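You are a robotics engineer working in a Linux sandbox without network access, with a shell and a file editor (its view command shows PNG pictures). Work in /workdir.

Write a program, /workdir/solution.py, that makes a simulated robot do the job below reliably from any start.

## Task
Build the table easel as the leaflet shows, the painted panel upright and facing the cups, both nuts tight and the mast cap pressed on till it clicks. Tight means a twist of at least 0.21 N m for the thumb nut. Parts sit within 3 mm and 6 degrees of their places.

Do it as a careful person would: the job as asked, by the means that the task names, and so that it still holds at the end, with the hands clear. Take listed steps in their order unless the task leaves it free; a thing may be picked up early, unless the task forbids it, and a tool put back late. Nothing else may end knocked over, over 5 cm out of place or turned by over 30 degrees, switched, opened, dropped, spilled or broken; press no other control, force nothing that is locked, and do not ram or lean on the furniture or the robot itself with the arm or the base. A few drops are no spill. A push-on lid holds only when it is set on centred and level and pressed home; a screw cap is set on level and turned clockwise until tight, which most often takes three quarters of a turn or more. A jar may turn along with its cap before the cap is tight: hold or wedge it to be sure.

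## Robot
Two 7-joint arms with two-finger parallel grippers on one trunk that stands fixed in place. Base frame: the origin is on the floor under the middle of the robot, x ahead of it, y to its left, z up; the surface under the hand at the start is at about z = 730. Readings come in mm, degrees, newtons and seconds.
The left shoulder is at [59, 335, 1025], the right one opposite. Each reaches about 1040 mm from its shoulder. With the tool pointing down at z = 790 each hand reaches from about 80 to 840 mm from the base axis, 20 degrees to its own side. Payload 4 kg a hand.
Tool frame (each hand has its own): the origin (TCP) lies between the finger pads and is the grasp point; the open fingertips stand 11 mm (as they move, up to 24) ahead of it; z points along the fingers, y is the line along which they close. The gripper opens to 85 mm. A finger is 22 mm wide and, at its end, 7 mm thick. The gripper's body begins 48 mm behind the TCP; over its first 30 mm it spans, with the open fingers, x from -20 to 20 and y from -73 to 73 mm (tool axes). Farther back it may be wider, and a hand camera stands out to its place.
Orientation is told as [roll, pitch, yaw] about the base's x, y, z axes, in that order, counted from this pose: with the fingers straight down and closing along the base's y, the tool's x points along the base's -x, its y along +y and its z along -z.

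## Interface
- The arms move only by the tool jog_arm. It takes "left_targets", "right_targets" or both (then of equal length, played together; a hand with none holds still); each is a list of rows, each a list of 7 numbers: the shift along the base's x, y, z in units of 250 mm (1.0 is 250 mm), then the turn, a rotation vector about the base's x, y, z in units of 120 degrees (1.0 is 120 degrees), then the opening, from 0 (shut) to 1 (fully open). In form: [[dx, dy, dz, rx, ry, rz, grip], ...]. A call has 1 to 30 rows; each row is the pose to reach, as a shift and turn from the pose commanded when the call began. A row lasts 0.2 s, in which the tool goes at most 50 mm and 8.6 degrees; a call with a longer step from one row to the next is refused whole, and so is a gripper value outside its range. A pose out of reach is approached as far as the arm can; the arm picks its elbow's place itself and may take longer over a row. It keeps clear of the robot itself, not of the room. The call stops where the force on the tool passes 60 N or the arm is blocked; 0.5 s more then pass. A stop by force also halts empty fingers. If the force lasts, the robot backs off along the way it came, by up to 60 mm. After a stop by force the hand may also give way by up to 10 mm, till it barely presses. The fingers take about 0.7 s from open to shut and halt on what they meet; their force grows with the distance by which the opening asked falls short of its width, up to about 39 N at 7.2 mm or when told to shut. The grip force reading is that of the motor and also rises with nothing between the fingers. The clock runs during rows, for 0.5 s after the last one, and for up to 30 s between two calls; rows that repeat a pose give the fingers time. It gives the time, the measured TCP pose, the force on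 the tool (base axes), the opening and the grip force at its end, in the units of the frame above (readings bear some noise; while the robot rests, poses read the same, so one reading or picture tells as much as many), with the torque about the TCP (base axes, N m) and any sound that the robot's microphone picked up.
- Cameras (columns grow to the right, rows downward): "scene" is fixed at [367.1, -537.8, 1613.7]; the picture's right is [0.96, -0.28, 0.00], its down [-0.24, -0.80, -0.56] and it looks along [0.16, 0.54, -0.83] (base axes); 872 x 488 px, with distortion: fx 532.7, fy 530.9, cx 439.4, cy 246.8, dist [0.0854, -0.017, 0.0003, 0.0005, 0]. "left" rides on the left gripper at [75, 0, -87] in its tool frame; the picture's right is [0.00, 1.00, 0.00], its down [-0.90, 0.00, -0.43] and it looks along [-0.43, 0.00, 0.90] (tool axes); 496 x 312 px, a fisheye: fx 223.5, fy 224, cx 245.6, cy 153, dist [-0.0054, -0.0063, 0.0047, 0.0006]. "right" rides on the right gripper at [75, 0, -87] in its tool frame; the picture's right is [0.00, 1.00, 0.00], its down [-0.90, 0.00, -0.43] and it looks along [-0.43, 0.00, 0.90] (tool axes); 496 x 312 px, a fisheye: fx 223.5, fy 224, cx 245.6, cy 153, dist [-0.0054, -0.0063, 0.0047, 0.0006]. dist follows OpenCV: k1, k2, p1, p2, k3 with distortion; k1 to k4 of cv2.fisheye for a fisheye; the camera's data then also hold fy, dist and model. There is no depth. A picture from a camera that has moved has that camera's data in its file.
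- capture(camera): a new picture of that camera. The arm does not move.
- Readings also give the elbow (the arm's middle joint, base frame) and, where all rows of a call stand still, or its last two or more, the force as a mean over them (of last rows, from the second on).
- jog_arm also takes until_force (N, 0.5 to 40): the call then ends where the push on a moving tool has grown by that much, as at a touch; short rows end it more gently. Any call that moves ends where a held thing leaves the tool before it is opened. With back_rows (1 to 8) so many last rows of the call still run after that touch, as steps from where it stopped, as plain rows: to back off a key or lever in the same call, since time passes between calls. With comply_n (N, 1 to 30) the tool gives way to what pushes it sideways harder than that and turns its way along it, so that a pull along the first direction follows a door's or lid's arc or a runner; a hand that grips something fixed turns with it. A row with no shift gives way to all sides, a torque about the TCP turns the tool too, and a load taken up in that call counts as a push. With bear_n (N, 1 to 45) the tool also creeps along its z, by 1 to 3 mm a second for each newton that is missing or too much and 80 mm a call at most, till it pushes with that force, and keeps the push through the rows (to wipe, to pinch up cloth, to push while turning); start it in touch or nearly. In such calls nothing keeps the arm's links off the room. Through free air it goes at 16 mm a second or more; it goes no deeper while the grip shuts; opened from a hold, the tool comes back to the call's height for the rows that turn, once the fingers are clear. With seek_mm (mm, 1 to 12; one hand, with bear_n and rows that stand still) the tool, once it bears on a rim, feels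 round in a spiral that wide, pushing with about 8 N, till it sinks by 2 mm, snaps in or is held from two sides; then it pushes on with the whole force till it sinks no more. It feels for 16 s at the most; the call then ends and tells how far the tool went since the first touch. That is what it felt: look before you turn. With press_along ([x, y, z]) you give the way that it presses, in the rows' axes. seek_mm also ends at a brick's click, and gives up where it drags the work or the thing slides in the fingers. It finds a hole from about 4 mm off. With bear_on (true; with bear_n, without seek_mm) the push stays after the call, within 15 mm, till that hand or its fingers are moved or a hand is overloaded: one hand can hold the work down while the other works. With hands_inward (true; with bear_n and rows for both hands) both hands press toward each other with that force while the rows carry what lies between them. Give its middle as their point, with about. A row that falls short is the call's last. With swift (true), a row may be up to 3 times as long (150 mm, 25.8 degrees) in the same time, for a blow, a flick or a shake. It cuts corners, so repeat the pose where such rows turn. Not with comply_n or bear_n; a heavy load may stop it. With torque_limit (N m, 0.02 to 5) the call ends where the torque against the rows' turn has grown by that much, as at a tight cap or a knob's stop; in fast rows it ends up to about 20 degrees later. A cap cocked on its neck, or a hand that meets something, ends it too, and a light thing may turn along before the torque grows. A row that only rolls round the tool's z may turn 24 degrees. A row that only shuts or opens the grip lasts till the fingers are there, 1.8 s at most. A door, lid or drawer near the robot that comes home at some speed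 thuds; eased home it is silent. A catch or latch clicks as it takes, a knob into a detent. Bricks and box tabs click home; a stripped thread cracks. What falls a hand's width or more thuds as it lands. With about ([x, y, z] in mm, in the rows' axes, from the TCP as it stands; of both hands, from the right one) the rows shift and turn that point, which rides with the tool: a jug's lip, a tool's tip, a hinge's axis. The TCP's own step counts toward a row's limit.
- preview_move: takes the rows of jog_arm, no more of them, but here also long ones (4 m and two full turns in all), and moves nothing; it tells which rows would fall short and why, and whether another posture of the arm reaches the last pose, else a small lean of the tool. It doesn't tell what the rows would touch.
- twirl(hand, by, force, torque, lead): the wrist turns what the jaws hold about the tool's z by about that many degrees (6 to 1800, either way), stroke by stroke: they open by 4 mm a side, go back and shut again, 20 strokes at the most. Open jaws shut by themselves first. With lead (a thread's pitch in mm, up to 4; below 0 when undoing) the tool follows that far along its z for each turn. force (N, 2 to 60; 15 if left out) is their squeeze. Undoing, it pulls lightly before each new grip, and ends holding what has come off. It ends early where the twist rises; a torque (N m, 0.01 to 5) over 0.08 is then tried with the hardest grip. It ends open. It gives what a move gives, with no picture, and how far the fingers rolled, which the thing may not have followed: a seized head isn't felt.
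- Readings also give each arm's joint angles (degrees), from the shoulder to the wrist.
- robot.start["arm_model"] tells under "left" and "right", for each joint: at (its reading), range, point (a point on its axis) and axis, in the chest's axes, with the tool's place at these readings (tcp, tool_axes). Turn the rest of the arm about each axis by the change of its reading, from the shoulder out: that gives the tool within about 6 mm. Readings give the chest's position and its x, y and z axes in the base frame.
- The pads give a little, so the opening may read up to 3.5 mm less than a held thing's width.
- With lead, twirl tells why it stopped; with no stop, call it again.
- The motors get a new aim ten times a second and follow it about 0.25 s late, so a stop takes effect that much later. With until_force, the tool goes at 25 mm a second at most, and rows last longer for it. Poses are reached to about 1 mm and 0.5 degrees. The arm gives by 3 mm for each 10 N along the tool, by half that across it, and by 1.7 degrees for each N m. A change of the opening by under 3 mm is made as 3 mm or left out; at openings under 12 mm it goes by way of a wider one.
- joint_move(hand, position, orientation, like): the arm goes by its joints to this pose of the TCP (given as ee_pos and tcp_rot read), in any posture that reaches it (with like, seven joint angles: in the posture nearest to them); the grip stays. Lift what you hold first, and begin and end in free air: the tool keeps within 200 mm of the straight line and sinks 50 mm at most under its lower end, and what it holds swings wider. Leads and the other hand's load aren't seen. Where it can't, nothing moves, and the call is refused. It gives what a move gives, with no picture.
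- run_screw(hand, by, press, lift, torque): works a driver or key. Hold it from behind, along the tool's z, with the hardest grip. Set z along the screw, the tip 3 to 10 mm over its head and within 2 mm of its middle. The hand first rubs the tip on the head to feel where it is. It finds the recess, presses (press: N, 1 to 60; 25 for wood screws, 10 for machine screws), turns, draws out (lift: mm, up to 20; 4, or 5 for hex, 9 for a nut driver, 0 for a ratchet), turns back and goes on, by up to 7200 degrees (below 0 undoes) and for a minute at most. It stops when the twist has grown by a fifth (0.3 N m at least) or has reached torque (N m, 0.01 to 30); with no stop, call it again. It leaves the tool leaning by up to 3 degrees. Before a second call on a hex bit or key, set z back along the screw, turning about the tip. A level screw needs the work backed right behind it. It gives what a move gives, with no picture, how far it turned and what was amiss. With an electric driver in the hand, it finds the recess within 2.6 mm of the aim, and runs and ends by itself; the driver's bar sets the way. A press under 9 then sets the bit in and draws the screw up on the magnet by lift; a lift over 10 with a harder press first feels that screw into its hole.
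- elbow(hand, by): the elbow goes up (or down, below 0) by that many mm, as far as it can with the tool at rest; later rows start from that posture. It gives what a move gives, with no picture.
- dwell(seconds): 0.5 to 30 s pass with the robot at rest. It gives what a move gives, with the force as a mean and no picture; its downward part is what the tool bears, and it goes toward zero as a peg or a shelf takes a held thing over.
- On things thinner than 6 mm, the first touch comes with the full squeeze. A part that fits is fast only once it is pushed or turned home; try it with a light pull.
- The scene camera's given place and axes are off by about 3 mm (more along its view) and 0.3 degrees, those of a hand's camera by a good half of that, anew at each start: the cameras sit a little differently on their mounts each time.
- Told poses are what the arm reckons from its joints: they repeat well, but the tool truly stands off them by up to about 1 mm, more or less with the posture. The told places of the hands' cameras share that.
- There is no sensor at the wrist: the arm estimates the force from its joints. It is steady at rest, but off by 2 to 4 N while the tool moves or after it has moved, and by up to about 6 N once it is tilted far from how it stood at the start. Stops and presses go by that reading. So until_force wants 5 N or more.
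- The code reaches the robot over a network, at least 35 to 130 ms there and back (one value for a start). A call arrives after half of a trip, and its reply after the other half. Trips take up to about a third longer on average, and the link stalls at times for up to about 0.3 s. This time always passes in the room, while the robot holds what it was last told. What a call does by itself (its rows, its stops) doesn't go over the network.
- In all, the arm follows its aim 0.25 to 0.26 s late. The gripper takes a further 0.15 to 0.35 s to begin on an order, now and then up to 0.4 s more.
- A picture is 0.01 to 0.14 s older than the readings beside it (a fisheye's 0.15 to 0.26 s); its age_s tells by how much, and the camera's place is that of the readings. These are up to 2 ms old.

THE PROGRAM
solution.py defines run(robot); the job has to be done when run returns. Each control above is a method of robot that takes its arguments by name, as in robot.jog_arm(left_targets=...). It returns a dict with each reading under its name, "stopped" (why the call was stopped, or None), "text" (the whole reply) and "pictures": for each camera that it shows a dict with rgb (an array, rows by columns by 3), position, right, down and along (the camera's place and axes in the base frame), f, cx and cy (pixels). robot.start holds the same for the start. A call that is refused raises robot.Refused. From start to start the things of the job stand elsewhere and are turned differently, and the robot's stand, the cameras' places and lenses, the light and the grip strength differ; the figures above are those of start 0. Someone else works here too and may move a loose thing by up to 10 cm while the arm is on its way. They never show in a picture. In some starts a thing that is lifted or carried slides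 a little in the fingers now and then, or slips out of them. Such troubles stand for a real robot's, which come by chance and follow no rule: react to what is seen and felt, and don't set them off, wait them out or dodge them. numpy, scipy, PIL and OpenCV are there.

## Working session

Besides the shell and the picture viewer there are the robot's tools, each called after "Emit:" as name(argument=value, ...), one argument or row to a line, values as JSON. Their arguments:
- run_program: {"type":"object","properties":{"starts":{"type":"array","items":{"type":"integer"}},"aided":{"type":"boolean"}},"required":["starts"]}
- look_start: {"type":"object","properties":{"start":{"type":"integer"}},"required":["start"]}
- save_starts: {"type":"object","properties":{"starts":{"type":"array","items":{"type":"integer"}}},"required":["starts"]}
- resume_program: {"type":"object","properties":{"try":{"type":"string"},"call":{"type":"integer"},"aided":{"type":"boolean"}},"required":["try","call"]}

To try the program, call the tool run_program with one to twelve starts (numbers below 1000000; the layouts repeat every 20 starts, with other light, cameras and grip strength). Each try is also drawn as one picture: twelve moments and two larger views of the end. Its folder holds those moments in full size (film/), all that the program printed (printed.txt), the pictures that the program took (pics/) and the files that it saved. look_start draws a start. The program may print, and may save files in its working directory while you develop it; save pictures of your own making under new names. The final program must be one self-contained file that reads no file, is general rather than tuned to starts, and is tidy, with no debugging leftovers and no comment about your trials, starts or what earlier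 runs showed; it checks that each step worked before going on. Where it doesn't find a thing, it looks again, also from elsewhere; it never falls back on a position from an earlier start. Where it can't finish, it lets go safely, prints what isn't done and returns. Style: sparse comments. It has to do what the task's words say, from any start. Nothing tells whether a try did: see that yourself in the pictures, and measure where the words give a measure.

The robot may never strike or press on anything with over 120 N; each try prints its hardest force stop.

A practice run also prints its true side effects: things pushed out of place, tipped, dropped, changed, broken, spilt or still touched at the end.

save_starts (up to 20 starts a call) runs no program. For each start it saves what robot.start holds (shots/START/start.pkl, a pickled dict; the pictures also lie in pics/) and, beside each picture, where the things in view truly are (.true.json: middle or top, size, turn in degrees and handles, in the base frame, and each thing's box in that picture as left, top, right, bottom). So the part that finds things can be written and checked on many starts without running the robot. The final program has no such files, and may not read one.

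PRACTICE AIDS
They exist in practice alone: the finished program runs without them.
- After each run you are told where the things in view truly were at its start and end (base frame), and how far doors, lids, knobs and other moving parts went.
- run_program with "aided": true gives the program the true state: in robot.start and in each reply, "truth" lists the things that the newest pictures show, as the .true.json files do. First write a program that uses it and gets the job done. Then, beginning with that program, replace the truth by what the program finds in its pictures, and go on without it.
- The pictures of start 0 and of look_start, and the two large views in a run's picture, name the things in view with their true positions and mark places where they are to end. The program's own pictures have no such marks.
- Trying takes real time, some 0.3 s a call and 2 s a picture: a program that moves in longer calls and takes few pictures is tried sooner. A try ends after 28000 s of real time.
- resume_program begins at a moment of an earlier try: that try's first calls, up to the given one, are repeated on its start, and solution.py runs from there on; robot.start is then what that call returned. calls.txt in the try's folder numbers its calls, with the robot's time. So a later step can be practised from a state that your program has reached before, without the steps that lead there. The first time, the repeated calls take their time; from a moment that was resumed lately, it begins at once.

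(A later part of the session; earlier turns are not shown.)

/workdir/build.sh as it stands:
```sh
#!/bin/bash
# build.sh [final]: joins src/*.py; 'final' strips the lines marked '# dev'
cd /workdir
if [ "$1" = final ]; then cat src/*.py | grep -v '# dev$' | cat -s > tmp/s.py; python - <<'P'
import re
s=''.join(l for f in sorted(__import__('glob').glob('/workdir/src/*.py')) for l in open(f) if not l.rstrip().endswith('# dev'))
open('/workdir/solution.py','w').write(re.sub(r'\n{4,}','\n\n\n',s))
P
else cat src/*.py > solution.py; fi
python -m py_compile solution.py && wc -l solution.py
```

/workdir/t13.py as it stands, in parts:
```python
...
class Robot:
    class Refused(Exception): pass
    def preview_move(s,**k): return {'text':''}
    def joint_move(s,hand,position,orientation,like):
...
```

```bash
cd /workdir && sed -n 23,38p t13.py | cut -c1-260; sed -i "s/^    def preview_move(s,\*\*k): return {'text':''}/&\n    def elbow(s,hand,by): out.append('ELBOW'); a=[a for a in s.b.arms if a.name==hand][0]; print(a.aim.round(2),np.degrees(a.q).round(),a.stretch(a.aim))/" t13.py; python t13.py 2 | cut -c1-200
```

```text
    def jog(s,paths,touching=False,**o):
        for a,p in paths.items():
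            Q=a.follow(a.q,p); s.reply['t']+=.2*len(p)+.8
            if 'torque_limit' in o:
                s.spun+=len(p)*gap(a.aim,p[0])[1]
            if len(Q)<len(p): say('SHORT',len(Q),len(p),np.degrees(a.q).round(),p[-1][:3,3],a.stretch(p[-1])); out.append('SHORT'); return 'out of reach'
            if o.get("until_force")==5: pass
            elif a.thing or not touching:
                room=Room([t for t in s.things if t is not a.thing and t is not s.target])
                if not room.admits(hand_balls(round(a.opening if a.thing else a.grip)),p,-1): say('HIT',p[-1][:3,3],a.name,[(t.kind,t.middle,a.aim[:3,3],len(p)) for t in s.things if t is not a.thing and t is not s.target and not Room([t]).admits(hand_balls(rou
            a.q,a.aim,a.at=Q[-1],p[-1],p[-1]
            if a.thing: a.thing.T=a.at@a.hold
            if 'torque_limit' in o and s.spun>2100: return 'torque'
        return ''
    def jaws(s,a,w): a.grip=w; a.opening=max(w,s.width); s.reply['t']+=1.3
    def look(s,a): s.pics+=1
   travel right 10 2.8s [-20.  17.   6.  76.  -2.  87. 146.] [-20.  17.   6.  76.  -2.  87. 146.] every row is in reach
   travel left 8 2.4s [ -1.  54. -16.  69.  24.  40. 157.] [ -1.  54. -16.  69.  24.  40. 157.] every row is in reach
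   travel left 1 1.0s [ -1.  54. -16.  69.  24.  40. 157.] [ -1.  54. -16.  69.  24.  40. 157.] every row is in reach
restage cup left w38 [ 0.  0. 18.] c6.7 (z[ 0.7 -0.1 -0.7] x[0.7 0.  0.7] s460) (z[ 0.  -0.7 -0.7] x[ 0.   0.7 -0.7] s592) [52 52]
   travel left 23 5.4s [-19.  55. -36. 112. -30. -32.  44.] [-19.  55. -36. 112. -30. -32.  44.] every row is in reach
   PREVIEW [-19.  55. -36. 112. -30. -32.  44.] 2 
   open 2.00
   travel left 25 5.8s [ 44.  59.  17.  76. -82.  48. -67.] [ 44.  59.  17.  76. -82.  48. -67.] every row is in reach
   PREVIEW [ 44.  59.  17.  76. -82.  48. -67.] 1 
   travel left 27 6.2s [-11.  17.  19.  76.  -5.  87. 150.] [-11.  17.  19.  76.  -5.  87. 150.] every row is in reach
   travel right 9 2.6s [  7.  40.   1.  92.  -1.  47. 114.] [  7.  40.   1.  92.  -1.  47. 114.] every row is in reach
plan ('upright', -1) left w20 [ 0.  0. 80.] c6.6 (z[-0.4  0.  -0.9] x[ 0.9  0.  -0.4] s619) (z[ 0.9  0.  -0.4] x[0.4 0.  0.9] s370) [34 34]
   travel right 9 2.6s [-21.  17.   5.  76.  -1.  87. 146.] [-21.  17.   5.  76.  -1.  87. 146.] every row is in reach
   travel left 15 3.8s [ 15.  62.  38.  60. -28.  90.  19.] [ 15.  62.  38.  60. -28.  90.  19.] every row is in reach
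   PREVIEW [ 15.  62.  38.  60. -28.  90.  19.] 2 
   travel left 14 3.6s [ 64.  46.  21. 125. -49. -49.  -2.] [ 64.  46.  21. 125. -49. -49.  -2.] every row is in reach
   PREVIEW [ 64.  46.  21. 125. -49. -49.  -2.] 4 
   travel left 17 4.2s [ 14.  23.  60.  77. -20.  91. 164.] [ 14.  23.  60.  77. -20.  91. 164.] every row is in reach
   unwound left [ 14.  23.  60.  77. -20.  91. 164.] [-44.  20. -29.  75.  10.  87. 136.] 5.5s (0.0, 0.0)
   unwound right [-21.  17.   5.  76.  -1.  87. 146.] [-44.  20. -29.  75.  10.  87. 136.] 2.7s (0.0, 0.0)
restage upright left w20 [ 0.  0. 80.] c6.0 (z[-0.  0. -1.] x[-1. -0.  0.] s498) (z[-0. -0. -1.] x[-1. -0.  0.] s424) [34 34]
   travel left 8 2.4s [-29.  45. -35.  93.  32.  52. 161.] [-29.  45. -35.  93.  32.  52. 161.] every row is in reach
   PREVIEW [-29.  45. -35.  93.  32.  52. 161.] 2 
   travel left 2 1.2s [-28.  40. -34. 110.  34.  41. 154.] [-28.  40. -34. 110.  34.  41. 154.] every row is in reach
   PREVIEW [-28.  40. -34. 110.  34.  41. 154.] 1 
   travel left 2 1.2s [-31.  35. -41.  98.  27.  57. 160.] [-31.  35. -41.  98.  27.  57. 160.] every row is in reach
plan ('upright', 1) left w20 [ 0.  0. 80.] c6.1 (z[-0.6  0.  -0.8] x[-0.8 -0.   0.6] s621) (z[ 0.8  0.  -0.6] x[-0.6 -0.  -0.8] s305) [34 34]
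   travel left 5 1.8s [-15.  68. -32.  54.  24. 102. 168.] [-15.  68. -32.  54.  24. 102. 168.] every row is in reach
   PREVIEW [-15.  68. -32.  54.  24. 102. 168.] 2 
   travel left 14 3.6s [ 57.  44.  61. 131.  32. -37. 120.] [ 57.  44.  61. 131.  32. -37. 120.] every row is in reach
   PREVIEW [ 57.  44.  61. 131.  32. -37. 120.] 4 
plan ('peg', -1) left w15.2 [  0.   0. -12.] c14.4 (z[ 0.3  0.  -1. ] x[-1.  -0.  -0.3] s499) (z[ 0.3 -0.5 -0.8] x[-1.  -0.1 -0.2] s461) [29. 29.]
   travel left 7 2.2s [ 47.  39.  -1.  97.  20.  35. 116.] [ 47.  39.  -1.  97.  20.  35. 116.] every row is in reach
   PREVIEW [ 47.  39.  -1.  97.  20.  35. 116.] 2 
   travel left 4 1.6s [-11.  46. -38. 113.  19.   5. 145.] [-11.  46. -38. 113.  19.   5. 145.] every row is in reach
   PREVIEW [-11.  46. -38. 113.  19.   5. 145.] 3 
   shoved 13.0 False (1.0000000000021294, 1.7075472925031877e-06) [0. 0. 0.]
plan ('peg', 1) left w15.2 [  0.   0. -12.] c14.4 (z[ 0.3  0.  -1. ] x[-1.  -0.  -0.3] s538) (z[ 0.3  0.5 -0.8] x[-1.   0.1 -0.2] s513) [29. 29.]
   travel left 5 1.8s [ 49.  43.  -5.  88.  23.  41. 112.] [ 49.  43.  -5.  88.  23.  41. 112.] every row is in reach
   PREVIEW [ 49.  43.  -5.  88.  23.  41. 112.] 2 
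   travel left 8 2.4s [ 39.  43.  10. 103.  40.  44. 122.] [ 39.  43.  10. 103.  40.  44. 122.] every row is in reach
   PREVIEW [ 39.  43.  10. 103.  40.  44. 122.] 3 
   shoved 13.0 False (1.0000000000021294, 2.091309789151873e-06) [0. 0. 0.]
   travel left 4 1.6s [ 18.  29.  -7.  95.  17.  39. 145.] [ 18.  29.  -7.  95.  17.  39. 145.] every row is in reach
plan ('ledge', 0) left w50 [-7.  0. 10.] c7.7 (z[-0.   0.1 -1. ] x[0.  1.  0.1] s435) (z[-0.   0.1 -1. ] x[-0.   1.   0.1] s601) [64 64]
   travel left 33 7.4s [ 71.  47.  64. 108. -42.  57. -79.] [ 71.  47.  64. 108. -42.  57. -79.] every row is in reach
   PREVIEW [ 71.  47.  64. 108. -42.  57. -79.] 2 
   travel left 6 2.0s [ 72.  39.  77.  90. -32.  67. -85.] [ 72.  39.  77.  90. -32.  67. -85.] every row is in reach
   PREVIEW [ 72.  39.  77.  90. -32.  67. -85.] 4 
   travel left 26 6.0s [ -7.  18.  24.  77.  -7.  87. 151.] [ -7.  18.  24.  77.  -7.  87. 151.] every row is in reach
   unwound left [ -7.  18.  24.  77.  -7.  87. 151.] [-44.  20. -29.  75.  10.  87. 136.] 3.7s (0.0, 0.0)
   travel left 6 2.0s [-49.  38. -24.  86.  17.  60. 141.] [-49.  38. -24.  86.  17.  60. 141.] every row is in reach
   travel left 1 1.0s [-49.  38. -24.  86.  17.  60. 141.] [-49.  38. -24.  86.  17.  60. 141.] every row is in reach
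   travel left 6 2.0s [-44.  19. -29.  76.   9.  87. 136.] [-44.  19. -29.  76.   9.  87. 136.] every row is in reach
   unwound left [-44.  19. -29.  76.   9.  87. 136.] [-44.  20. -29.  75.  10.  87. 136.] 1.0s (0.0, 0.0)
restage rail left w26 [ 0.  0. 11.] c5.3 (z[ 0.  -0.3 -1. ] x[-1.  0. -0.] s542) (z[ 0.  0. -1.] x[0. 1. 0.] s438) [40 40]
   travel left 37 8.2s [ -24.   51.   35.   83.  -39.   72. -110.] [ -24.   51.   35.   83.  -39.   72. -110.] every row is in reach
   PREVIEW [ -24.   51.   35.   83.  -39.   72. -110.] 2 
   travel left 16 4.0s [  45.   36.   18.  109.  -17.   38. -107.] [  45.   36.   18.  109.  -17.   38. -107.] every row is in reach
   PREVIEW [  45.   36.   18.  109.  -17.   38. -107.] 1 
   travel left 2 1.2s [  51.   28.   22.  100.  -13.   54. -114.] [  51.   28.   22.  100.  -13.   54. -114.] every row is in reach
plan ('rail', 0) left w26 [ 0.  0. 11.] c5.3 (z[ 0. -0. -1.] x[ 0.  1. -0.] s438) (z[ 0. -0. -1.] x[-0.  1. -0.] s623) [40 40]
   travel left 2 1.2s [  47.   34.   20.  108.  -17.   41. -107.] [  47.   34.   20.  108.  -17.   41. -107.] every row is in reach
   PREVIEW [  47.   34.   20.  108.  -17.   41. -107.] 2 
   travel left 8 2.4s [  31.   42.   23.   55.  -15.   85. -102.] [  31.   42.   23.   55.  -15.   85. -102.] every row is in reach
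   PREVIEW [  31.   42.   23.   55.  -15.   85. -102.] 4 
plan ('washer', -1) left w22 [0. 0. 2.] c31.6 (z[ 0.1 -0.  -1. ] x[-1.   0.3 -0.1] s482) (z[ 0.1 -0.  -1. ] x[-1.   0.3 -0.1] s623) [36 36]
   travel left 37 8.2s [ 24.  44. -40.  99.  44.  48. 110.] [ 24.  44. -40.  99.  44.  48. 110.] every row is in reach
   PREVIEW [ 24.  44. -40.  99.  44.  48. 110.] 2 
   travel left 11 3.0s [ 10.  50. -46.  50.  37.  84. 152.] [ 10.  50. -46.  50.  37.  84. 152.] every row is in reach
   PREVIEW [ 10.  50. -46.  50.  37.  84. 152.] 4 
plan ('washer', 1) left w22 [0. 0. 2.] c31.6 (z[ 0.1 -0.  -1. ] x[-1.   0.3 -0.1] s520) (z[ 0.1 -0.  -1. ] x[-1.   0.3 -0.1] s572) [36 36]
   travel left 7 2.2s [ 30.  47. -39.  90.  43.  52. 109.] [ 30.  47. -39.  90.  43.  52. 109.] every row is in reach
   PREVIEW [ 30.  47. -39.  90.  43.  52. 109.] 2 
   travel left 13 3.4s [-14.  43. -50.  66.  34.  77. 165.] [-14.  43. -50.  66.  34.  77. 165.] every row is in reach
   PREVIEW [-14.  43. -50.  66.  34.  77. 165.] 4 
   travel left 10 2.8s [-49.  21. -38.  75.  13.  88. 133.] [-49.  21. -38.  75.  13.  88. 133.] every row is in reach
   travel right 10 2.8s [ 18.  40. -15. 102.  47.  39.  54.] [ 18.  40. -15. 102.  47.  39.  54.] every row is in reach
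plan ('nut', -1) left w26.7 [0.  0.  8.5] c13.2 (z[ 0.1 -0.1 -1. ] x[-0.7  0.7 -0.1] s648) (z[ 0.1 -0.1 -1. ] x[-0.9  0.5 -0.1] s627) [41. 41.]
   travel right 10 2.8s [-45.  20. -31.  75.  10.  88. 135.] [-45.  20. -31.  75.  10.  88. 135.] every row is in reach
   travel left 16 4.0s [ 27.  64. -48.  57.  47.  67. 157.] [ 27.  64. -48.  57.  47.  67. 157.] every row is in reach
   PREVIEW [ 27.  64. -48.  57.  47.  67. 157.] 2 
   travel left 7 2.2s [  8.  51. -52.  50.  40.  85. 165.] [  8.  51. -52.  50.  40.  85. 165.] every row is in reach
   PREVIEW [  8.  51. -52.  50.  40.  85. 165.] 4 
   wrench left 0 300
   travel left 39 8.6s [  30.   45.   12.   48.   -9.   88. -125.] [  30.   45.   12.   48.   -9.   88. -125.] every row is in reach
   travel left 28 6.4s [-48.  21. -36.  75.  12.  88. 134.] [-48.  21. -36.  75.  12.  88. 134.] every row is in reach
   travel right 10 2.8s [ -7.  35. -30. 118.  31.  35. 105.] [ -7.  35. -30. 118.  31.  35. 105.] every row is in reach
plan ('nut', 1) left w26.7 [0.  0.  8.5] c13.2 (z[ 0.1 -0.1 -1. ] x[-0.7  0.7 -0.2] s586) (z[ 0.1 -0.  -1. ] x[-1.   0.3 -0.1] s577) [41. 41.]
   travel right 10 2.8s [-46.  20. -33.  75.  11.  88. 135.] [-46.  20. -33.  75.  11.  88. 135.] every row is in reach
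   travel left 18 4.4s [ 40.  57. -45.  76.  51.  59. 131.] [ 40.  57. -45.  76.  51.  59. 131.] every row is in reach
   PREVIEW [ 40.  57. -45.  76.  51.  59. 131.] 2 
   travel left 15 3.8s [-15.  44. -51.  65.  35.  78. 164.] [-15.  44. -51.  65.  35.  78. 164.] every row is in reach
   PREVIEW [-15.  44. -51.  65.  35.  78. 164.] 4 
   wrench left 0 300
   travel left 37 8.2s [  16.   36.   15.   64.   -9.   80. -103.] [  16.   36.   15.   64.   -9.   80. -103.] every row is in reach
plan ('mast', 0) left w22 [ 0.  0. 42.] c10.0 (z[-0.5  0.  -0.9] x[-0.9 -0.   0.5] s620) (z[ 0.9  0.  -0.5] x[-0.5 -0.  -0.9] s342) [36 36]
   travel left 11 3.0s [  -4.   63.   34.   58.  -16.   92. -148.] [  -4.   63.   34.   58.  -16.   92. -148.] every row is in reach
   PREVIEW [  -4.   63.   34.   58.  -16.   92. -148.] 2 
   travel left 49 10.6s [  5.  29. -35. 138. 143.  68.  14.] [  5.  29. -35. 138. 143.  68.  14.] every row is in reach
   PREVIEW [  5.  29. -35. 138. 143.  68.  14.] 4 
plan ('peg', 0) left w15.2 [ 0.  0. -9.] c14.0 (z[-0. -0. -1.] x[-1.  0.  0.] s646) (z[ 0.  0. -1.] x[-1. -0. -0.] s657) [29. 29.]
   travel left 8 2.4s [ 29.  64. -47.  56.  43.  75. 113.] [ 29.  64. -47.  56.  43.  75. 113.] every row is in reach
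   PREVIEW [ 29.  64. -47.  56.  43.  75. 113.] 2 
   travel left 17 4.2s [  1.  58. -50.  44.  41.  90. 147.] [  1.  58. -50.  44.  41.  90. 147.] every row is in reach
   PREVIEW [  1.  58. -50.  44.  41.  90. 147.] 3 
   shoved 15.5 False (21.99999999999947, 0.0) [0. 0. 0.]
plan ('panel', 0) left w4 [  0.  36. 138.] c14.7 (z[ 0.1 -0.3 -1. ] x[ 0.   1.  -0.3] s692) (z[ 0.  -0.3 -1. ] x[-0.   1.  -0.3] s586) [18 18]
   travel left 35 7.8s [  28.   55.  -10.   39.   -3.   75. -122.] [  28.   55.  -10.   39.   -3.   75. -122.] every row is in reach
   PREVIEW [  28.   55.  -10.   39.   -3.   75. -122.] 2 
   travel left 21 5.0s [ -2.  27. -13.  80.  -9.  71. -97.] [ -2.  27. -13.  80.  -9.  71. -97.] every row is in reach
   PREVIEW [ -2.  27. -13.  80.  -9.  71. -97.] 4 
   travel right 13 3.4s [-114.  -12. -163.  128.  -35.  -15.  167.] [-114.  -12. -163.  128.  -35.  -15.  167.] every row is in reach
SHORT 0 4 [-114.  -12. -163.  128.  -35.  -15.  167.] [ 425.31   56.7  1170.  ] 434.6479621948013
   risen 0 [ 425.   57. 1023.] [-114.  -12. -163.  128.  -35.  -15.  167.]
[[  -0.68    0.31    0.66  425.31]
 [   0.7     0.52    0.48   56.7 ]
 [  -0.2     0.79   -0.57 1022.71]
 [   0.      0.      0.      1.  ]] [-123.  -11. -173.  128.  -40.  -17.  134.] 340.0561154115803
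   travel right 22 5.2s [ -95.    1. -147.  109.   38.   22.   59.] [ -95.    1. -147.  109.   38.   22.   59.] every row is in reach
   risen 1 [ 425.   57. 1170.] [ -95.    1. -147.  109.   38.   22.   59.]
   unwound right [ -95.    1. -147.  109.   38.   22.   59.] [-44.  20. -29.  75.  10.  87. 136.] 6.9s (0.0, 0.0)
plan ('clamp', 0) left w40 [-12.   0.   6.] c7.6 (z[ 0.  0. -1.] x[-0.6 -0.8 -0. ] s528) (z[ 0.  0. -1.] x[-1. -0. -0.] s631) [54 54]
   travel left 30 6.8s [-46.  54. -53.  86.  47.  64. 111.] [-46.  54. -53.  86.  47.  64. 111.] every row is in reach
   PREVIEW [-46.  54. -53.  86.  47.  64. 111.] 2 
   travel left 14 3.6s [-15.  47. -70.  64.  44.  82. 137.] [-15.  47. -70.  64.  44.  82. 137.] every row is in reach
   PREVIEW [-15.  47. -70.  64.  44.  82. 137.] 4 
HIT [598.89 154.92 982.54] left [('panel', array([590.04, 154.4 , 888.16]), array([ 600.14,  154.32, 1004.54]), 5)]
   travel left 14 3.6s [-31.  66. -51.  64.  70.  72. 156.] [-31.  66. -51.  64.  70.  72. 156.] every row is in reach
plan ('cap', 0) left w21 [0. 0. 7.] c17.0 (z[-0. -0. -1.] x[-1.  -0.2  0. ] s646) (z[ 0.  0. -1.] x[-1. -0. -0.] s655) [35 35]
   travel left 3 1.4s [-40.  69. -59.  54.  54.  80. 164.] [-40.  69. -59.  54.  54.  80. 164.] every row is in reach
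   PREVIEW [-40.  69. -59.  54.  54.  80. 164.] 2 
   travel left 11 3.0s [  2.  54. -62.  36.  48. 104. 146.] [  2.  54. -62.  36.  48. 104. 146.] every row is in reach
   PREVIEW [  2.  54. -62.  36.  48. 104. 146.] 4 
   travel left 30 6.8s [  50.   49.  -15.  117.   97.   64. -161.] [  50.   49.  -15.  117.   97.   64. -161.] every row is in reach
   PREVIEW [  50.   49.  -15.  117.   97.   64. -161.] 2 
   reseat left [ 0.8   0.21 -0.56] False [2. 0. 0.] [0. 0. 0.]
   travel left 24 5.6s [115. -65. 140. 134.  67. -30.  26.] [115. -65. 140. 134.  67. -30.  26.] every row is in reach
   PREVIEW [115. -65. 140. 134.  67. -30.  26.] 2 
   reseat left [ 0.63 -0.63 -0.45] False [2. 0. 0.] [0. 0. 0.]
   travel left 19 4.6s [112. -51.  73.  77.  53. 111.  97.] [112. -51.  73.  77.  53. 111.  97.] every row is in reach
   unwound left [112. -51.  73.  77.  53. 111.  97.] [-44.  20. -29.  75.  10.  87. 136.] 8.8s (0.0, 0.0)
plan ('cup', -1) right w38 [ 0.  0. 18.] c7.3 (z[ 0.1  0.  -1. ] x[-1.  -0.3 -0.1] s453) (z[ 0.1  0.1 -1. ] x[-0.9 -0.5 -0.1] s618) [52 52]
   travel right 10 2.8s [-14.  40. -37. 104.  37.  40. 152.] [-14.  40. -37. 104.  37.  40. 152.] every row is in reach
   PREVIEW [-14.  40. -37. 104.  37.  40. 152.] 2 
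   open 2.00
   travel right 8 2.4s [ 32.  54. -32.  74.  44.  52. 134.] [ 32.  54. -32.  74.  44.  52. 134.] every row is in reach
   PREVIEW [ 32.  54. -32.  74.  44.  52. 134.] 3 
   cup False left -0.5 [0. 0. 0.]
   open 2.00
   travel right 8 2.4s [-13.  42. -42. 105.  37.  47. 162.] [-13.  42. -42. 105.  37.  47. 162.] every row is in reach
plan ('cup', 1) right w38 [ 0.  0. 18.] c7.3 (z[ 0.1  0.1 -1. ] x[-0.9 -0.5 -0.1] s359) (z[ 0.1  0.1 -1. ] x[-0.7 -0.7 -0.1] s668) [52 52]
   travel right 2 1.2s [-20.  33. -42. 122.  41.  31. 159.] [-20.  33. -42. 122.  41.  31. 159.] every row is in reach
   PREVIEW [-20.  33. -42. 122.  41.  31. 159.] 2 
   open 2.00
   travel right 14 3.6s [ 36.  61. -37.  60.  46.  60. 150.] [ 36.  61. -37.  60.  46.  60. 150.] every row is in reach
   PREVIEW [ 36.  61. -37.  60.  46.  60. 150.] 3 
   cup False left -0.5 [0. 0. 0.]
   open 2.00
   travel right 7 2.2s [ 67.  39. -14.  90.  75.  66.  89.] [ 67.  39. -14.  90.  75.  66.  89.] every row is in reach
   travel right 16 4.0s [-11.  17.  20.  77.  -6.  87. 150.] [-11.  17.  20.  77.  -6.  87. 150.] every row is in reach
   travel left 28 6.4s [  24.   38.    6.   57.   -4.   85. -109.] [  24.   38.    6.   57.   -4.   85. -109.] every row is in reach
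   PREVIEW [  24.   38.    6.   57.   -4.   85. -109.] 1 
   nudged left 4 [0. 0. 0.] [0. 0. 0.]
2 [  0. 100.] t858 p124 u6 cpu66 x612 F0.83 SHORT ELBOW HIT:clamp F0.94 N1
```

```bash
cd /workdir && ./build.sh && cat trial.py && cp -r src tmp/src_037
```

```text
2782 solution.py
G=globals(); G['G']=G; exec(open('/workdir/devrun.py').read(), G)
n=_START.get(round(robot.start['left_ee_pos'][0],1))
log('start',n)
```

Emit:
run_program(
  starts=[104,105,106,107,108,109,110,111,112,113,114,115],
)

```text
start 104: the program ran to its end; ended at 1785 s after 923 calls; force stops 0; side effects: none; picture: runs/037_start104/film.png
truly, at the start (base frame, mm): easel upright middle [452.0, 140.0, 752.0], turned -90.0 degrees; thick washer middle [315.0, -235.0, 752.0], turned -90.0 degrees; white water cup middle [364.0, -457.0, 759.0], turned 58.0 degrees; easel upright middle [452.0, 196.0, 752.0], turned -90.0 degrees; thick washer middle [315.0, -285.0, 752.0], turned -90.0 degrees; white water cup middle [551.0, -243.0, 759.0], turned -47.0 degrees; dark peg middle [403.0, -225.0, 750.0], turned -90.0 degrees; dark peg middle [403.0, -277.0, 750.0], turned -90.0 degrees; dark peg middle [387.0, -329.0, 750.0], turned -90.0 degrees; grooved ledge middle [277.0, -17.0, 757.0], turned -83.0 degrees; easel cross rail middle [395.0, 260.0, 753.0], turned -172.0 degrees; short mast middle [362.0, 327.0, 749.0], turned -90.0 degrees; painted panel middle [548.0, -345.0, 817.0], turned -90.0 degrees; panel clamp middle [527.0, 368.0, 749.0], turned 51.0 degrees; thumb nut middle [483.0, -208.0, 749.0], turned 128.0 degrees; thumb nut middle [462.0, -418.0, 749.0], turned 12.0 degrees
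truly, at the end (base frame, mm): easel upright middle [510.0, -135.0, 850.0], turned -92.0 degrees; white water cup middle [430.0, -9.0, 777.0], turned 87.0 degrees; easel upright middle [510.0, 45.0, 850.0], turned -93.0 degrees; white water cup middle [430.0, -81.0, 777.0], turned -31.0 degrees; grooved ledge middle [503.0, -45.0, 818.0], turned -90.0 degrees; easel cross rail middle [510.0, -45.0, 925.0], turned 90.0 degrees; short mast middle [510.0, -45.0, 958.0], turned -91.0 degrees; painted panel middle [488.0, -45.0, 888.0], turned -90.0 degrees; panel clamp middle [497.0, -44.0, 965.0], turned -91.0 degrees; thumb nut middle [510.0, -135.0, 947.0], turned 122.0 degrees; thumb nut middle [510.0, 45.0, 947.0], turned 27.0 degrees; mast cap middle [510.0, -45.0, 1003.0], turned -119.0 degrees

start 105: the program ran to its end; ended at 1094 s after 594 calls; force stops 0; side effects: none; picture: runs/037_start105/film.png
truly, at the start (base frame, mm): easel upright middle [502.0, 240.0, 752.0], turned -90.0 degrees; thick washer middle [365.0, -135.0, 752.0], turned -90.0 degrees; white water cup middle [490.0, -325.0, 759.0], turned -26.0 degrees; easel upright middle [502.0, 296.0, 752.0], turned -90.0 degrees; thick washer middle [365.0, -185.0, 752.0], turned -90.0 degrees; white water cup middle [547.0, -257.0, 759.0], turned 149.0 degrees; dark peg middle [453.0, -125.0, 750.0], turned -90.0 degrees; dark peg middle [453.0, -177.0, 750.0], turned -90.0 degrees; dark peg middle [437.0, -229.0, 750.0], turned -90.0 degrees; grooved ledge middle [375.0, 55.0, 757.0], turned -90.0 degrees; easel cross rail middle [623.0, 451.0, 753.0], turned -47.0 degrees; short mast middle [412.0, 427.0, 749.0], turned -90.0 degrees; painted panel middle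 [598.0, -245.0, 817.0], turned -90.0 degrees; panel clamp middle [472.0, 484.0, 749.0], turned -79.0 degrees; thumb nut middle [314.0, -119.0, 740.0], turned 74.0 degrees; thumb nut middle [413.0, -353.0, 749.0], turned 153.0 degrees
truly, at the end (base frame, mm): easel upright middle [562.0, -35.0, 850.0], turned -92.0 degrees; thick washer middle [562.0, -35.0, 938.0], turned -79.0 degrees; white water cup middle [481.0, 90.0, 777.0], turned -11.0 degrees; easel upright middle [560.0, 145.0, 850.0], turned -92.0 degrees; white water cup middle [482.0, 18.0, 777.0], turned 165.0 degrees; dark peg middle [567.0, 56.0, 927.0], turned -90.0 degrees; grooved ledge middle [554.0, 55.0, 818.0], turned -89.0 degrees; easel cross rail middle [560.0, 55.0, 925.0], turned -89.0 degrees; short mast middle [561.0, 55.0, 958.0], turned -90.0 degrees; painted panel middle [537.0, 55.0, 888.0], turned -89.0 degrees; panel clamp middle [549.0, 56.0, 964.0], turned -90.0 degrees; thumb nut middle [562.0, -35.0, 947.0], turned 16.0 degrees; thumb nut middle [560.0, 145.0, 947.0], turned 163.0 degrees; mast cap middle [562.0, 55.0, 1003.0], turned 59.0 degrees

start 106: the program ran to its end; ended at 1112 s after 594 calls; force stops 0; side effects: none; picture: runs/037_start106/film.png
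truly, at the start (base frame, mm): easel upright middle [502.0, 240.0, 752.0], turned -90.0 degrees; thick washer middle [365.0, -135.0, 752.0], turned -90.0 degrees; white water cup middle [459.0, -304.0, 759.0], turned -84.0 degrees; easel upright middle [502.0, 296.0, 752.0], turned -90.0 degrees; thick washer middle [365.0, -185.0, 752.0], turned -90.0 degrees; white water cup middle [551.0, -315.0, 759.0], turned -45.0 degrees; dark peg middle [453.0, -125.0, 750.0], turned -90.0 degrees; dark peg middle [453.0, -177.0, 750.0], turned -90.0 degrees; dark peg middle [437.0, -229.0, 750.0], turned -90.0 degrees; grooved ledge middle [375.0, 55.0, 757.0], turned -90.0 degrees; easel cross rail middle [490.0, 360.0, 753.0], turned 0.0 degrees; short mast middle [412.0, 427.0, 749.0], turned -90.0 degrees; painted panel middle [598.0, -245.0, 817.0], turned -90.0 degrees; panel clamp middle [373.0, 497.0, 743.0], turned -25.0 degrees; thumb nut middle [390.0, -273.0, 749.0], turned -95.0 degrees; thumb nut middle [352.0, -227.0, 749.0], turned -13.0 degrees
truly, at the end (base frame, mm): easel upright middle [560.0, -35.0, 850.0], turned -92.0 degrees; thick washer middle [561.0, -34.0, 938.0], turned -80.0 degrees; white water cup middle [480.0, 19.0, 777.0], turned -72.0 degrees; white water cup middle [480.0, 91.0, 777.0], turned -30.0 degrees; dark peg middle [567.0, 55.0, 927.0], turned -88.0 degrees; grooved ledge middle [553.0, 55.0, 818.0], turned -90.0 degrees; easel cross rail middle [560.0, 55.0, 925.0], turned -89.0 degrees; short mast middle [561.0, 54.0, 958.0], turned -90.0 degrees; painted panel middle [537.0, 56.0, 888.0], turned -90.0 degrees; panel clamp middle [548.0, 55.0, 964.0], turned -90.0 degrees; thumb nut middle [560.0, -35.0, 947.0],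 turned -26.0 degrees

start 107: the program ran to its end; ended at 892 s after 459 calls; force stops 0; side effects: none; picture: runs/037_start107/film.png
truly, at the start (base frame, mm): easel upright middle [602.0, 290.0, 752.0], turned -90.0 degrees; thick washer middle [465.0, -85.0, 752.0], turned -90.0 degrees; white water cup middle [430.0, -291.0, 759.0], turned -87.0 degrees; easel upright middle [602.0, 346.0, 752.0], turned -90.0 degrees; thick washer middle [465.0, -135.0, 752.0], turned -90.0 degrees; white water cup middle [689.0, -304.0, 759.0], turned 99.0 degrees; dark peg middle [553.0, -75.0, 750.0], turned -90.0 degrees; dark peg middle [553.0, -127.0, 750.0], turned -90.0 degrees; dark peg middle [537.0, -179.0, 750.0], turned -90.0 degrees; grooved ledge middle [475.0, 105.0, 757.0], turned -90.0 degrees; easel cross rail middle [590.0, 410.0, 753.0], turned 0.0 degrees; short mast middle [512.0, 477.0, 749.0], turned -90.0 degrees; painted panel middle [698.0, -195.0, 817.0], turned -90.0 degrees; panel clamp middle [648.0, 507.0, 752.0], turned -145.0 degrees; thumb nut middle [539.0, -338.0, 744.0], turned 177.0 degrees; thumb nut middle [633.0, -249.0, 749.0], turned 79.0 degrees
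truly, at the end (base frame, mm): easel upright middle [660.0, 15.0, 850.0], turned -92.0 degrees; thick washer middle [660.0, 15.0, 938.0], turned -80.0 degrees; white water cup middle [430.0, -291.0, 759.0], turned -87.0 degrees; easel upright middle [660.0, 195.0, 850.0], turned -92.0 degrees; thick washer middle [660.0, 195.0, 938.0], turned -78.0 degrees; white water cup middle [689.0, -304.0, 759.0], turned 99.0 degrees; dark peg middle [657.0, 15.0, 799.0], turned -91.0 degrees; dark peg middle [683.0, 104.0, 925.0], turned -99.0 degrees; grooved ledge middle [653.0, 105.0, 818.0], turned -90.0 degrees; easel cross rail middle [659.0, 106.0, 925.0], turned -90.0 degrees; short mast middle [659.0, 106.0, 958.0], turned -90.0 degrees; painted panel middle [697.0, -195.0, 817.0], turned -90.0 degrees; panel clamp middle [648.0, 508.0, 752.0], turned -144.0 degrees; thumb nut middle [660.0, 195.0, 947.0], turned 19.0 degrees; thumb nut middle [660.0, 15.0, 947.0], turned 77.0 degrees; mast cap middle [528.0, 600.0, 741.0], turned 13.0 degrees
Not done: there is no way to take the peg; still to fit: peg, panel, clamp, cap, cup

start 108: the program ran to its end; ended at 1294 s after 686 calls; force stops 0; side effects: none; picture: runs/037_start108/film.png
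truly, at the start (base frame, mm): easel upright middle [502.0, 190.0, 752.0], turned -90.0 degrees; thick washer middle [365.0, -185.0, 752.0], turned -90.0 degrees; white water cup middle [529.0, -286.0, 759.0], turned -130.0 degrees; easel upright middle [502.0, 246.0, 752.0], turned -90.0 degrees; thick washer middle [365.0, -235.0, 752.0], turned -90.0 degrees; white water cup middle [641.0, 8.0, 759.0], turned -178.0 degrees; dark peg middle [453.0, -175.0, 750.0], turned -90.0 degrees; dark peg middle [453.0, -227.0, 750.0], turned -90.0 degrees; dark peg middle [437.0, -279.0, 750.0], turned -90.0 degrees; grooved ledge middle [361.0, -45.0, 757.0], turned 95.0 degrees; easel cross rail middle [429.0, 324.0, 753.0], turned -6.0 degrees; short mast middle [412.0, 377.0, 749.0], turned -90.0 degrees; painted panel middle [598.0, -295.0, 817.0], turned -90.0 degrees; panel clamp middle [507.0, 441.0, 747.0], turned 61.0 degrees; thumb nut middle [480.0, -349.0, 749.0], turned 179.0 degrees; thumb nut middle [489.0, -416.0, 749.0], turned 137.0 degrees
truly, at the end (base frame, mm): easel upright middle [562.0, -85.0, 850.0], turned -91.0 degrees; white water cup middle [481.0, 40.0, 777.0], turned -132.0 degrees; easel upright middle [560.0, 95.0, 850.0], turned -92.0 degrees; thick washer middle [560.0, 95.0, 938.0], turned -83.0 degrees; white water cup middle [481.0, -31.0, 777.0], turned 172.0 degrees; dark peg middle [567.0, 5.0, 927.0], turned -87.0 degrees; grooved ledge middle [554.0, 5.0, 818.0], turned -90.0 degrees; easel cross rail middle [561.0, 5.0, 925.0], turned -89.0 degrees; short mast middle [561.0, 5.0, 958.0], turned -89.0 degrees; painted panel middle [538.0, 5.0, 888.0], turned -90.0 degrees; panel clamp middle [549.0, 5.0, 964.0], turned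 -89.0 degrees; thumb nut middle [561.0, -85.0, 947.0], turned 171.0 degrees; thumb nut middle [560.0, 95.0, 947.0], turned 157.0 degrees; mast cap middle [562.0, 5.0, 1003.0], turned 130.0 degrees

start 109: the program ran to its end; ended at 1563 s after 753 calls; force stops 0; side effects: none; picture: runs/037_start109/film.png
truly, at the start (base frame, mm): easel upright middle [602.0, 340.0, 752.0], turned -90.0 degrees; thick washer middle [465.0, -35.0, 752.0], turned -90.0 degrees; white water cup middle [619.0, -315.0, 749.0], turned -5.0 degrees; easel upright middle [602.0, 396.0, 752.0], turned -90.0 degrees; thick washer middle [465.0, -85.0, 752.0], turned -90.0 degrees; white water cup middle [780.0, 41.0, 752.0], turned -86.0 degrees; dark peg middle [553.0, -25.0, 750.0], turned -90.0 degrees; dark peg middle [553.0, -77.0, 750.0], turned -90.0 degrees; dark peg middle [537.0, -129.0, 750.0], turned -90.0 degrees; grooved ledge middle [475.0, 155.0, 757.0], turned -90.0 degrees; easel cross rail middle [590.0, 460.0, 753.0], turned 0.0 degrees; short mast middle [512.0, 527.0, 749.0], turned -90.0 degrees; painted panel middle [698.0, -145.0, 817.0], turned -90.0 degrees; panel clamp middle [602.0, 583.0, 747.0], turned -24.0 degrees; thumb nut middle [541.0, -269.0, 749.0], turned 71.0 degrees; thumb nut middle [506.0, -189.0, 749.0], turned -64.0 degrees
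truly, at the end (base frame, mm): easel upright middle [661.0, 65.0, 850.0], turned -93.0 degrees; thick washer middle [661.0, 65.0, 938.0], turned -85.0 degrees; white water cup middle [581.0, 190.0, 777.0], turned 106.0 degrees; easel upright middle [660.0, 245.0, 850.0], turned -93.0 degrees; thick washer middle [661.0, 245.0, 938.0], turned -84.0 degrees; white water cup middle [581.0, 119.0, 777.0], turned -96.0 degrees; dark peg middle [667.0, 155.0, 926.0], turned -90.0 degrees; grooved ledge middle [653.0, 155.0, 818.0], turned -90.0 degrees; easel cross rail middle [661.0, 155.0, 925.0], turned -90.0 degrees; short mast middle [662.0, 155.0, 958.0], turned -90.0 degrees; painted panel middle [638.0, 156.0, 888.0], turned -90.0 degrees; panel clamp middle [650.0, 155.0, 965.0], turned -90.0 degrees; thumb nut middle [661.0, 65.0, 947.0], turned 67.0 degrees; thumb nut middle [660.0, 245.0, 947.0], turned -57.0 degrees; mast cap middle [663.0, 155.0, 1003.0], turned 8.0 degrees

start 110: the program ran to its end; ended at 2049 s after 1139 calls; force stops 0; side effects: none; picture: runs/037_start110/film.png
truly, at the start (base frame, mm): easel upright middle [452.0, 340.0, 752.0], turned -90.0 degrees; thick washer middle [315.0, -35.0, 752.0], turned -90.0 degrees; white water cup middle [479.0, -314.0, 749.0], turned -2.0 degrees; easel upright middle [452.0, 396.0, 752.0], turned -90.0 degrees; thick washer middle [315.0, -85.0, 752.0], turned -90.0 degrees; white water cup middle [625.0, -173.0, 752.0], turned 134.0 degrees; dark peg middle [403.0, -25.0, 750.0], turned -90.0 degrees; dark peg middle [403.0, -77.0, 750.0], turned -90.0 degrees; dark peg middle [387.0, -129.0, 750.0], turned -90.0 degrees; grooved ledge middle [294.0, 279.0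, 757.0], turned -88.0 degrees; easel cross rail middle [440.0, 460.0, 753.0], turned 0.0 degrees; short mast middle [362.0, 527.0, 749.0], turned -90.0 degrees; painted panel middle [549.0, -145.0, 817.0], turned -90.0 degrees; panel clamp middle [449.0, 601.0, 744.0], turned -85.0 degrees; thumb nut middle [392.0, -273.0, 749.0], turned 102.0 degrees; thumb nut middle [462.0, -199.0, 749.0], turned -74.0 degrees
truly, at the end (base frame, mm): easel upright middle [510.0, 66.0, 850.0], turned -92.0 degrees; thick washer middle [510.0, 65.0, 938.0], turned -97.0 degrees; white water cup middle [431.0, 191.0, 777.0], turned 125.0 degrees; easel upright middle [510.0, 246.0, 850.0], turned -92.0 degrees; thick washer middle [510.0, 245.0, 938.0], turned -76.0 degrees; white water cup middle [430.0, 119.0, 777.0], turned 167.0 degrees; dark peg middle [516.0, 155.0, 927.0], turned -88.0 degrees; grooved ledge middle [503.0, 156.0, 818.0], turned -90.0 degrees; easel cross rail middle [510.0, 155.0, 925.0], turned -90.0 degrees; short mast middle [510.0, 155.0, 958.0], turned -90.0 degrees; painted panel middle [487.0, 155.0, 888.0], turned -90.0 degrees; panel clamp middle [498.0, 155.0, 965.0], turned -90.0 degrees; thumb nut middle [510.0, 246.0, 947.0], turned 57.0 degrees; thumb nut middle [510.0, 66.0, 947.0], turned -76.0 degrees; mast cap middle [511.0, 155.0, 1003.0], turned -116.0 degrees

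start 111: the program ran to its end; ended at 1152 s after 616 calls; force stops 0; side effects: none; picture: runs/037_start111/film.png
truly, at the start (base frame, mm): easel upright middle [502.0, 190.0, 752.0], turned -90.0 degrees; thick washer middle [365.0, -185.0, 752.0], turned -90.0 degrees; white water cup middle [365.0, -318.0, 759.0], turned -75.0 degrees; easel upright middle [502.0, 246.0, 752.0], turned -90.0 degrees; thick washer middle [365.0, -235.0, 752.0], turned -90.0 degrees; white water cup middle [639.0, -165.0, 759.0], turned 152.0 degrees; dark peg middle [453.0, -175.0, 750.0], turned -90.0 degrees; dark peg middle [453.0, -227.0, 750.0], turned -90.0 degrees; dark peg middle [437.0, -279.0, 750.0], turned -90.0 degrees; grooved ledge middle [375.0, 5.0, 757.0], turned -90.0 degrees; easel cross rail middle [402.0, 457.0, 743.0], turned 177.0 degrees; short mast middle [412.0, 377.0, 749.0], turned -90.0 degrees; painted panel middle [599.0, -295.0, 817.0], turned -90.0 degrees; panel clamp middle [620.0, 347.0, 749.0], turned -39.0 degrees; thumb nut middle [316.0, -135.0, 742.0], turned -93.0 degrees; thumb nut middle [500.0, -439.0, 744.0], turned 178.0 degrees
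truly, at the end (base frame, mm): easel upright middle [561.0, -84.0, 850.0], turned -92.0 degrees; white water cup middle [481.0, -31.0, 777.0], turned -59.0 degrees; easel upright middle [560.0, 95.0, 850.0], turned -92.0 degrees; thick washer middle [560.0, 95.0, 938.0], turned -80.0 degrees; white water cup middle [481.0, 40.0, 777.0], turned 153.0 degrees; grooved ledge middle [553.0, 5.0, 818.0], turned -90.0 degrees; easel cross rail middle [561.0, 5.0, 925.0], turned 91.0 degrees; short mast middle [561.0, 5.0, 958.0], turned -89.0 degrees; painted panel middle [537.0, 5.0, 888.0], turned -90.0 degrees; panel clamp middle [548.0, 4.0, 965.0], turned -89.0 degrees; thumb nut middle [561.0, -84.0, 947.0], turned 170.0 degrees; thumb nut middle [560.0, 95.0, 947.0], turned -147.0 degrees; mast cap middle [561.0, 5.0, 1003.0], turned -55.0 degrees

start 112: the program ran to its end; ended at 1327 s after 707 calls; force stops 0; side effects: none; picture: runs/037_start112/film.png
truly, at the start (base frame, mm): easel upright middle [502.0, 240.0, 752.0], turned -90.0 degrees; thick washer middle [365.0, -135.0, 752.0], turned -90.0 degrees; white water cup middle [480.0, -338.0, 759.0], turned 59.0 degrees; easel upright middle [502.0, 296.0, 752.0], turned -90.0 degrees; thick washer middle [365.0, -185.0, 752.0], turned -90.0 degrees; white water cup middle [654.0, -212.0, 759.0], turned -149.0 degrees; dark peg middle [453.0, -125.0, 750.0], turned -90.0 degrees; dark peg middle [453.0, -177.0, 750.0], turned -90.0 degrees; dark peg middle [437.0, -229.0, 750.0], turned -90.0 degrees; grooved ledge middle [325.0, 79.0, 757.0], turned 80.0 degrees; easel cross rail middle [490.0, 360.0, 753.0], turned 0.0 degrees; short mast middle [412.0, 427.0, 749.0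], turned -90.0 degrees; painted panel middle [599.0, -245.0, 817.0], turned -90.0 degrees; panel clamp middle [518.0, 427.0, 753.0], turned -90.0 degrees; thumb nut middle [418.0, -52.0, 749.0], turned -5.0 degrees; thumb nut middle [501.0, -234.0, 749.0], turned 148.0 degrees
truly, at the end (base frame, mm): easel upright middle [561.0, -35.0, 850.0], turned -92.0 degrees; thick washer middle [561.0, -35.0, 938.0], turned -77.0 degrees; white water cup middle [481.0, 19.0, 777.0], turned 75.0 degrees; easel upright middle [560.0, 145.0, 850.0], turned -92.0 degrees; thick washer middle [560.0, 145.0, 938.0], turned -87.0 degrees; white water cup middle [481.0, 92.0, 777.0], turned -177.0 degrees; dark peg middle [568.0, 55.0, 927.0], turned -90.0 degrees; grooved ledge middle [553.0, 56.0, 818.0], turned -90.0 degrees; easel cross rail middle [561.0, 55.0, 925.0], turned -89.0 degrees; short mast middle [561.0, 55.0, 958.0], turned -89.0 degrees; painted panel middle [542.0, 54.0, 888.0], turned -90.0 degrees; panel clamp middle [549.0, 54.0, 965.0], turned -89.0 degrees; thumb nut middle [561.0, -35.0, 947.0], turned -15.0 degrees; thumb nut middle [560.0, 145.0, 947.0], turned 153.0 degrees; mast cap middle [561.0, 55.0, 1003.0], turned -107.0 degrees

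start 113: the program ran to its end; ended at 1157 s after 609 calls; force stops 0; side effects: none; picture: runs/037_start113/film.png
truly, at the start (base frame, mm): easel upright middle [602.0, 290.0, 752.0], turned -90.0 degrees; thick washer middle [465.0, -85.0, 752.0], turned -90.0 degrees; white water cup middle [570.0, -321.0, 759.0], turned 31.0 degrees; easel upright middle [602.0, 346.0, 752.0], turned -90.0 degrees; thick washer middle [465.0, -135.0, 752.0], turned -90.0 degrees; white water cup middle [688.0, -85.0, 759.0], turned 178.0 degrees; dark peg middle [553.0, -75.0, 750.0], turned -90.0 degrees; dark peg middle [553.0, -127.0, 750.0], turned -90.0 degrees; dark peg middle [537.0, -179.0, 750.0], turned -90.0 degrees; grooved ledge middle [480.0, 139.0, 757.0], turned 97.0 degrees; easel cross rail middle [658.0, 432.0, 753.0], turned 4.0 degrees; short mast middle [512.0, 477.0, 749.0], turned -90.0 degrees; painted panel middle [698.0, -195.0, 817.0], turned -90.0 degrees; panel clamp middle [706.0, 536.0, 744.0], turned 176.0 degrees; thumb nut middle [507.0, -311.0, 749.0], turned 72.0 degrees; thumb nut middle [428.0, -267.0, 749.0], turned 116.0 degrees
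truly, at the end (base frame, mm): easel upright middle [660.0, 15.0, 850.0], turned -92.0 degrees; thick washer middle [660.0, 15.0, 938.0], turned -80.0 degrees; white water cup middle [580.0, 141.0, 777.0], turned 46.0 degrees; easel upright middle [660.0, 195.0, 850.0], turned -93.0 degrees; thick washer middle [660.0, 195.0, 938.0], turned -85.0 degrees; white water cup middle [580.0, 68.0, 777.0], turned -166.0 degrees; dark peg middle [666.0, 105.0, 927.0], turned -92.0 degrees; grooved ledge middle [653.0, 105.0, 818.0], turned -90.0 degrees; easel cross rail middle [660.0, 105.0, 925.0], turned -90.0 degrees; short mast middle [660.0, 106.0, 958.0], turned -90.0 degrees; painted panel middle [637.0, 106.0, 888.0], turned -90.0 degrees; panel clamp middle [648.0, 106.0, 964.0], turned -90.0 degrees; thumb nut middle [660.0, 15.0, 947.0], turned 81.0 degrees; thumb nut middle [660.0, 195.0, 947.0], turned 126.0 degrees; mast cap middle [661.0, 106.0, 1003.0], turned 105.0 degrees

start 114: the program ran to its end; ended at 1077 s after 594 calls; force stops 0; side effects: none; picture: runs/037_start114/film.png
truly, at the start (base frame, mm): easel upright middle [652.0, 190.0, 752.0], turned -90.0 degrees; thick washer middle [515.0, -185.0, 752.0], turned -90.0 degrees; white water cup middle [608.0, -441.0, 753.0], turned 86.0 degrees; easel upright middle [652.0, 246.0, 752.0], turned -90.0 degrees; thick washer middle [515.0, -235.0, 752.0], turned -90.0 degrees; white water cup middle [842.0, -274.0, 747.0], turned 164.0 degrees; dark peg middle [603.0, -175.0, 750.0], turned -90.0 degrees; dark peg middle [603.0, -227.0, 750.0], turned -90.0 degrees; dark peg middle [587.0, -279.0, 750.0], turned -90.0 degrees; grooved ledge middle [485.0,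 17.0, 757.0], turned -92.0 degrees; easel cross rail middle [544.0, 339.0, 753.0], turned 179.0 degrees; short mast middle [562.0, 377.0, 749.0], turned -90.0 degrees; painted panel middle [748.0, -295.0, 817.0], turned -90.0 degrees; panel clamp middle [761.0, 448.0, 743.0], turned -11.0 degrees; thumb nut middle [690.0, -270.0, 749.0], turned 146.0 degrees; thumb nut middle [466.0, -432.0, 740.0], turned 106.0 degrees
truly, at the end (base frame, mm): easel upright middle [672.0, -84.0, 850.0], turned -92.0 degrees; thick washer middle [672.0, -84.0, 938.0], turned -108.0 degrees; white water cup middle [592.0, 41.0, 777.0], turned 131.0 degrees; easel upright middle [671.0, 96.0, 850.0], turned -92.0 degrees; thick washer middle [672.0, 97.0, 938.0], turned -83.0 degrees; white water cup middle [592.0, -31.0, 777.0], turned -170.0 degrees; dark peg middle [678.0, 7.0, 927.0], turned -91.0 degrees; grooved ledge middle [665.0, 6.0, 818.0], turned -90.0 degrees; easel cross rail middle [672.0, 7.0, 925.0], turned 91.0 degrees; short mast middle [672.0, 7.0, 958.0], turned -90.0 degrees; painted panel middle [649.0, 7.0, 888.0], turned -90.0 degrees; panel clamp middle [660.0, 6.0, 964.0], turned -90.0 degrees; thumb nut middle [672.0, -84.0, 947.0], turned 128.0 degrees; thumb nut middle [671.0, 96.0, 947.0], turned -118.0 degrees; mast cap middle [673.0, 7.0, 1003.0], turned -8.0 degrees

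start 115: the program ran to its end; ended at 1122 s after 630 calls; force stops 0; side effects: none; picture: runs/037_start115/film.png
truly, at the start (base frame, mm): easel upright middle [552.0, 240.0, 752.0], turned -90.0 degrees; thick washer middle [415.0, -135.0, 752.0], turned -90.0 degrees; white water cup middle [524.0, -357.0, 759.0], turned 96.0 degrees; easel upright middle [552.0, 296.0, 752.0], turned -90.0 degrees; thick washer middle [415.0, -185.0, 752.0], turned -90.0 degrees; white water cup middle [606.0, -277.0, 759.0], turned -83.0 degrees; dark peg middle [503.0, -125.0, 750.0], turned -90.0 degrees; dark peg middle [503.0, -177.0, 750.0], turned -90.0 degrees; dark peg middle [487.0, -229.0, 750.0], turned -90.0 degrees; grooved ledge middle [425.0, 91.0, 757.0], turned -74.0 degrees; easel cross rail middle [540.0, 360.0, 753.0], turned 0.0 degrees; short mast middle [462.0, 427.0, 749.0], turned -90.0 degrees; painted panel middle [649.0, -245.0, 817.0], turned -90.0 degrees; panel clamp middle [549.0, 499.0, 745.0], turned 94.0 degrees; thumb nut middle [366.0, -357.0, 742.0], turned -107.0 degrees; thumb nut middle [457.0, -340.0, 749.0], turned 25.0 degrees
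truly, at the end (base frame, mm): easel upright middle [611.0, -35.0, 850.0], turned -92.0 degrees; thick washer middle [611.0, -35.0, 938.0], turned -79.0 degrees; white water cup middle [531.0, 92.0, 777.0], turned 124.0 degrees; easel upright middle [610.0, 145.0, 850.0], turned -92.0 degrees; white water cup middle [531.0, 19.0, 777.0], turned -71.0 degrees; dark peg middle [616.0, 55.0, 927.0], turned -92.0 degrees; grooved ledge middle [603.0, 55.0, 818.0], turned -90.0 degrees; easel cross rail middle [610.0, 55.0, 925.0], turned -89.0 degrees; short mast middle [611.0, 55.0, 958.0], turned -90.0 degrees; painted panel middle [588.0, 56.0, 888.0], turned -90.0 degrees; panel clamp middle [599.0, 56.0, 964.0], turned -90.0 degrees; thumb nut middle [610.0, 145.0, 947.0], turned -38.0 degrees; thumb nut middle [610.0, -34.0, 947.0], turned 33.0 degrees; mast cap middle [612.0, 55.0, 1003.0], turned -135.0 degrees
```

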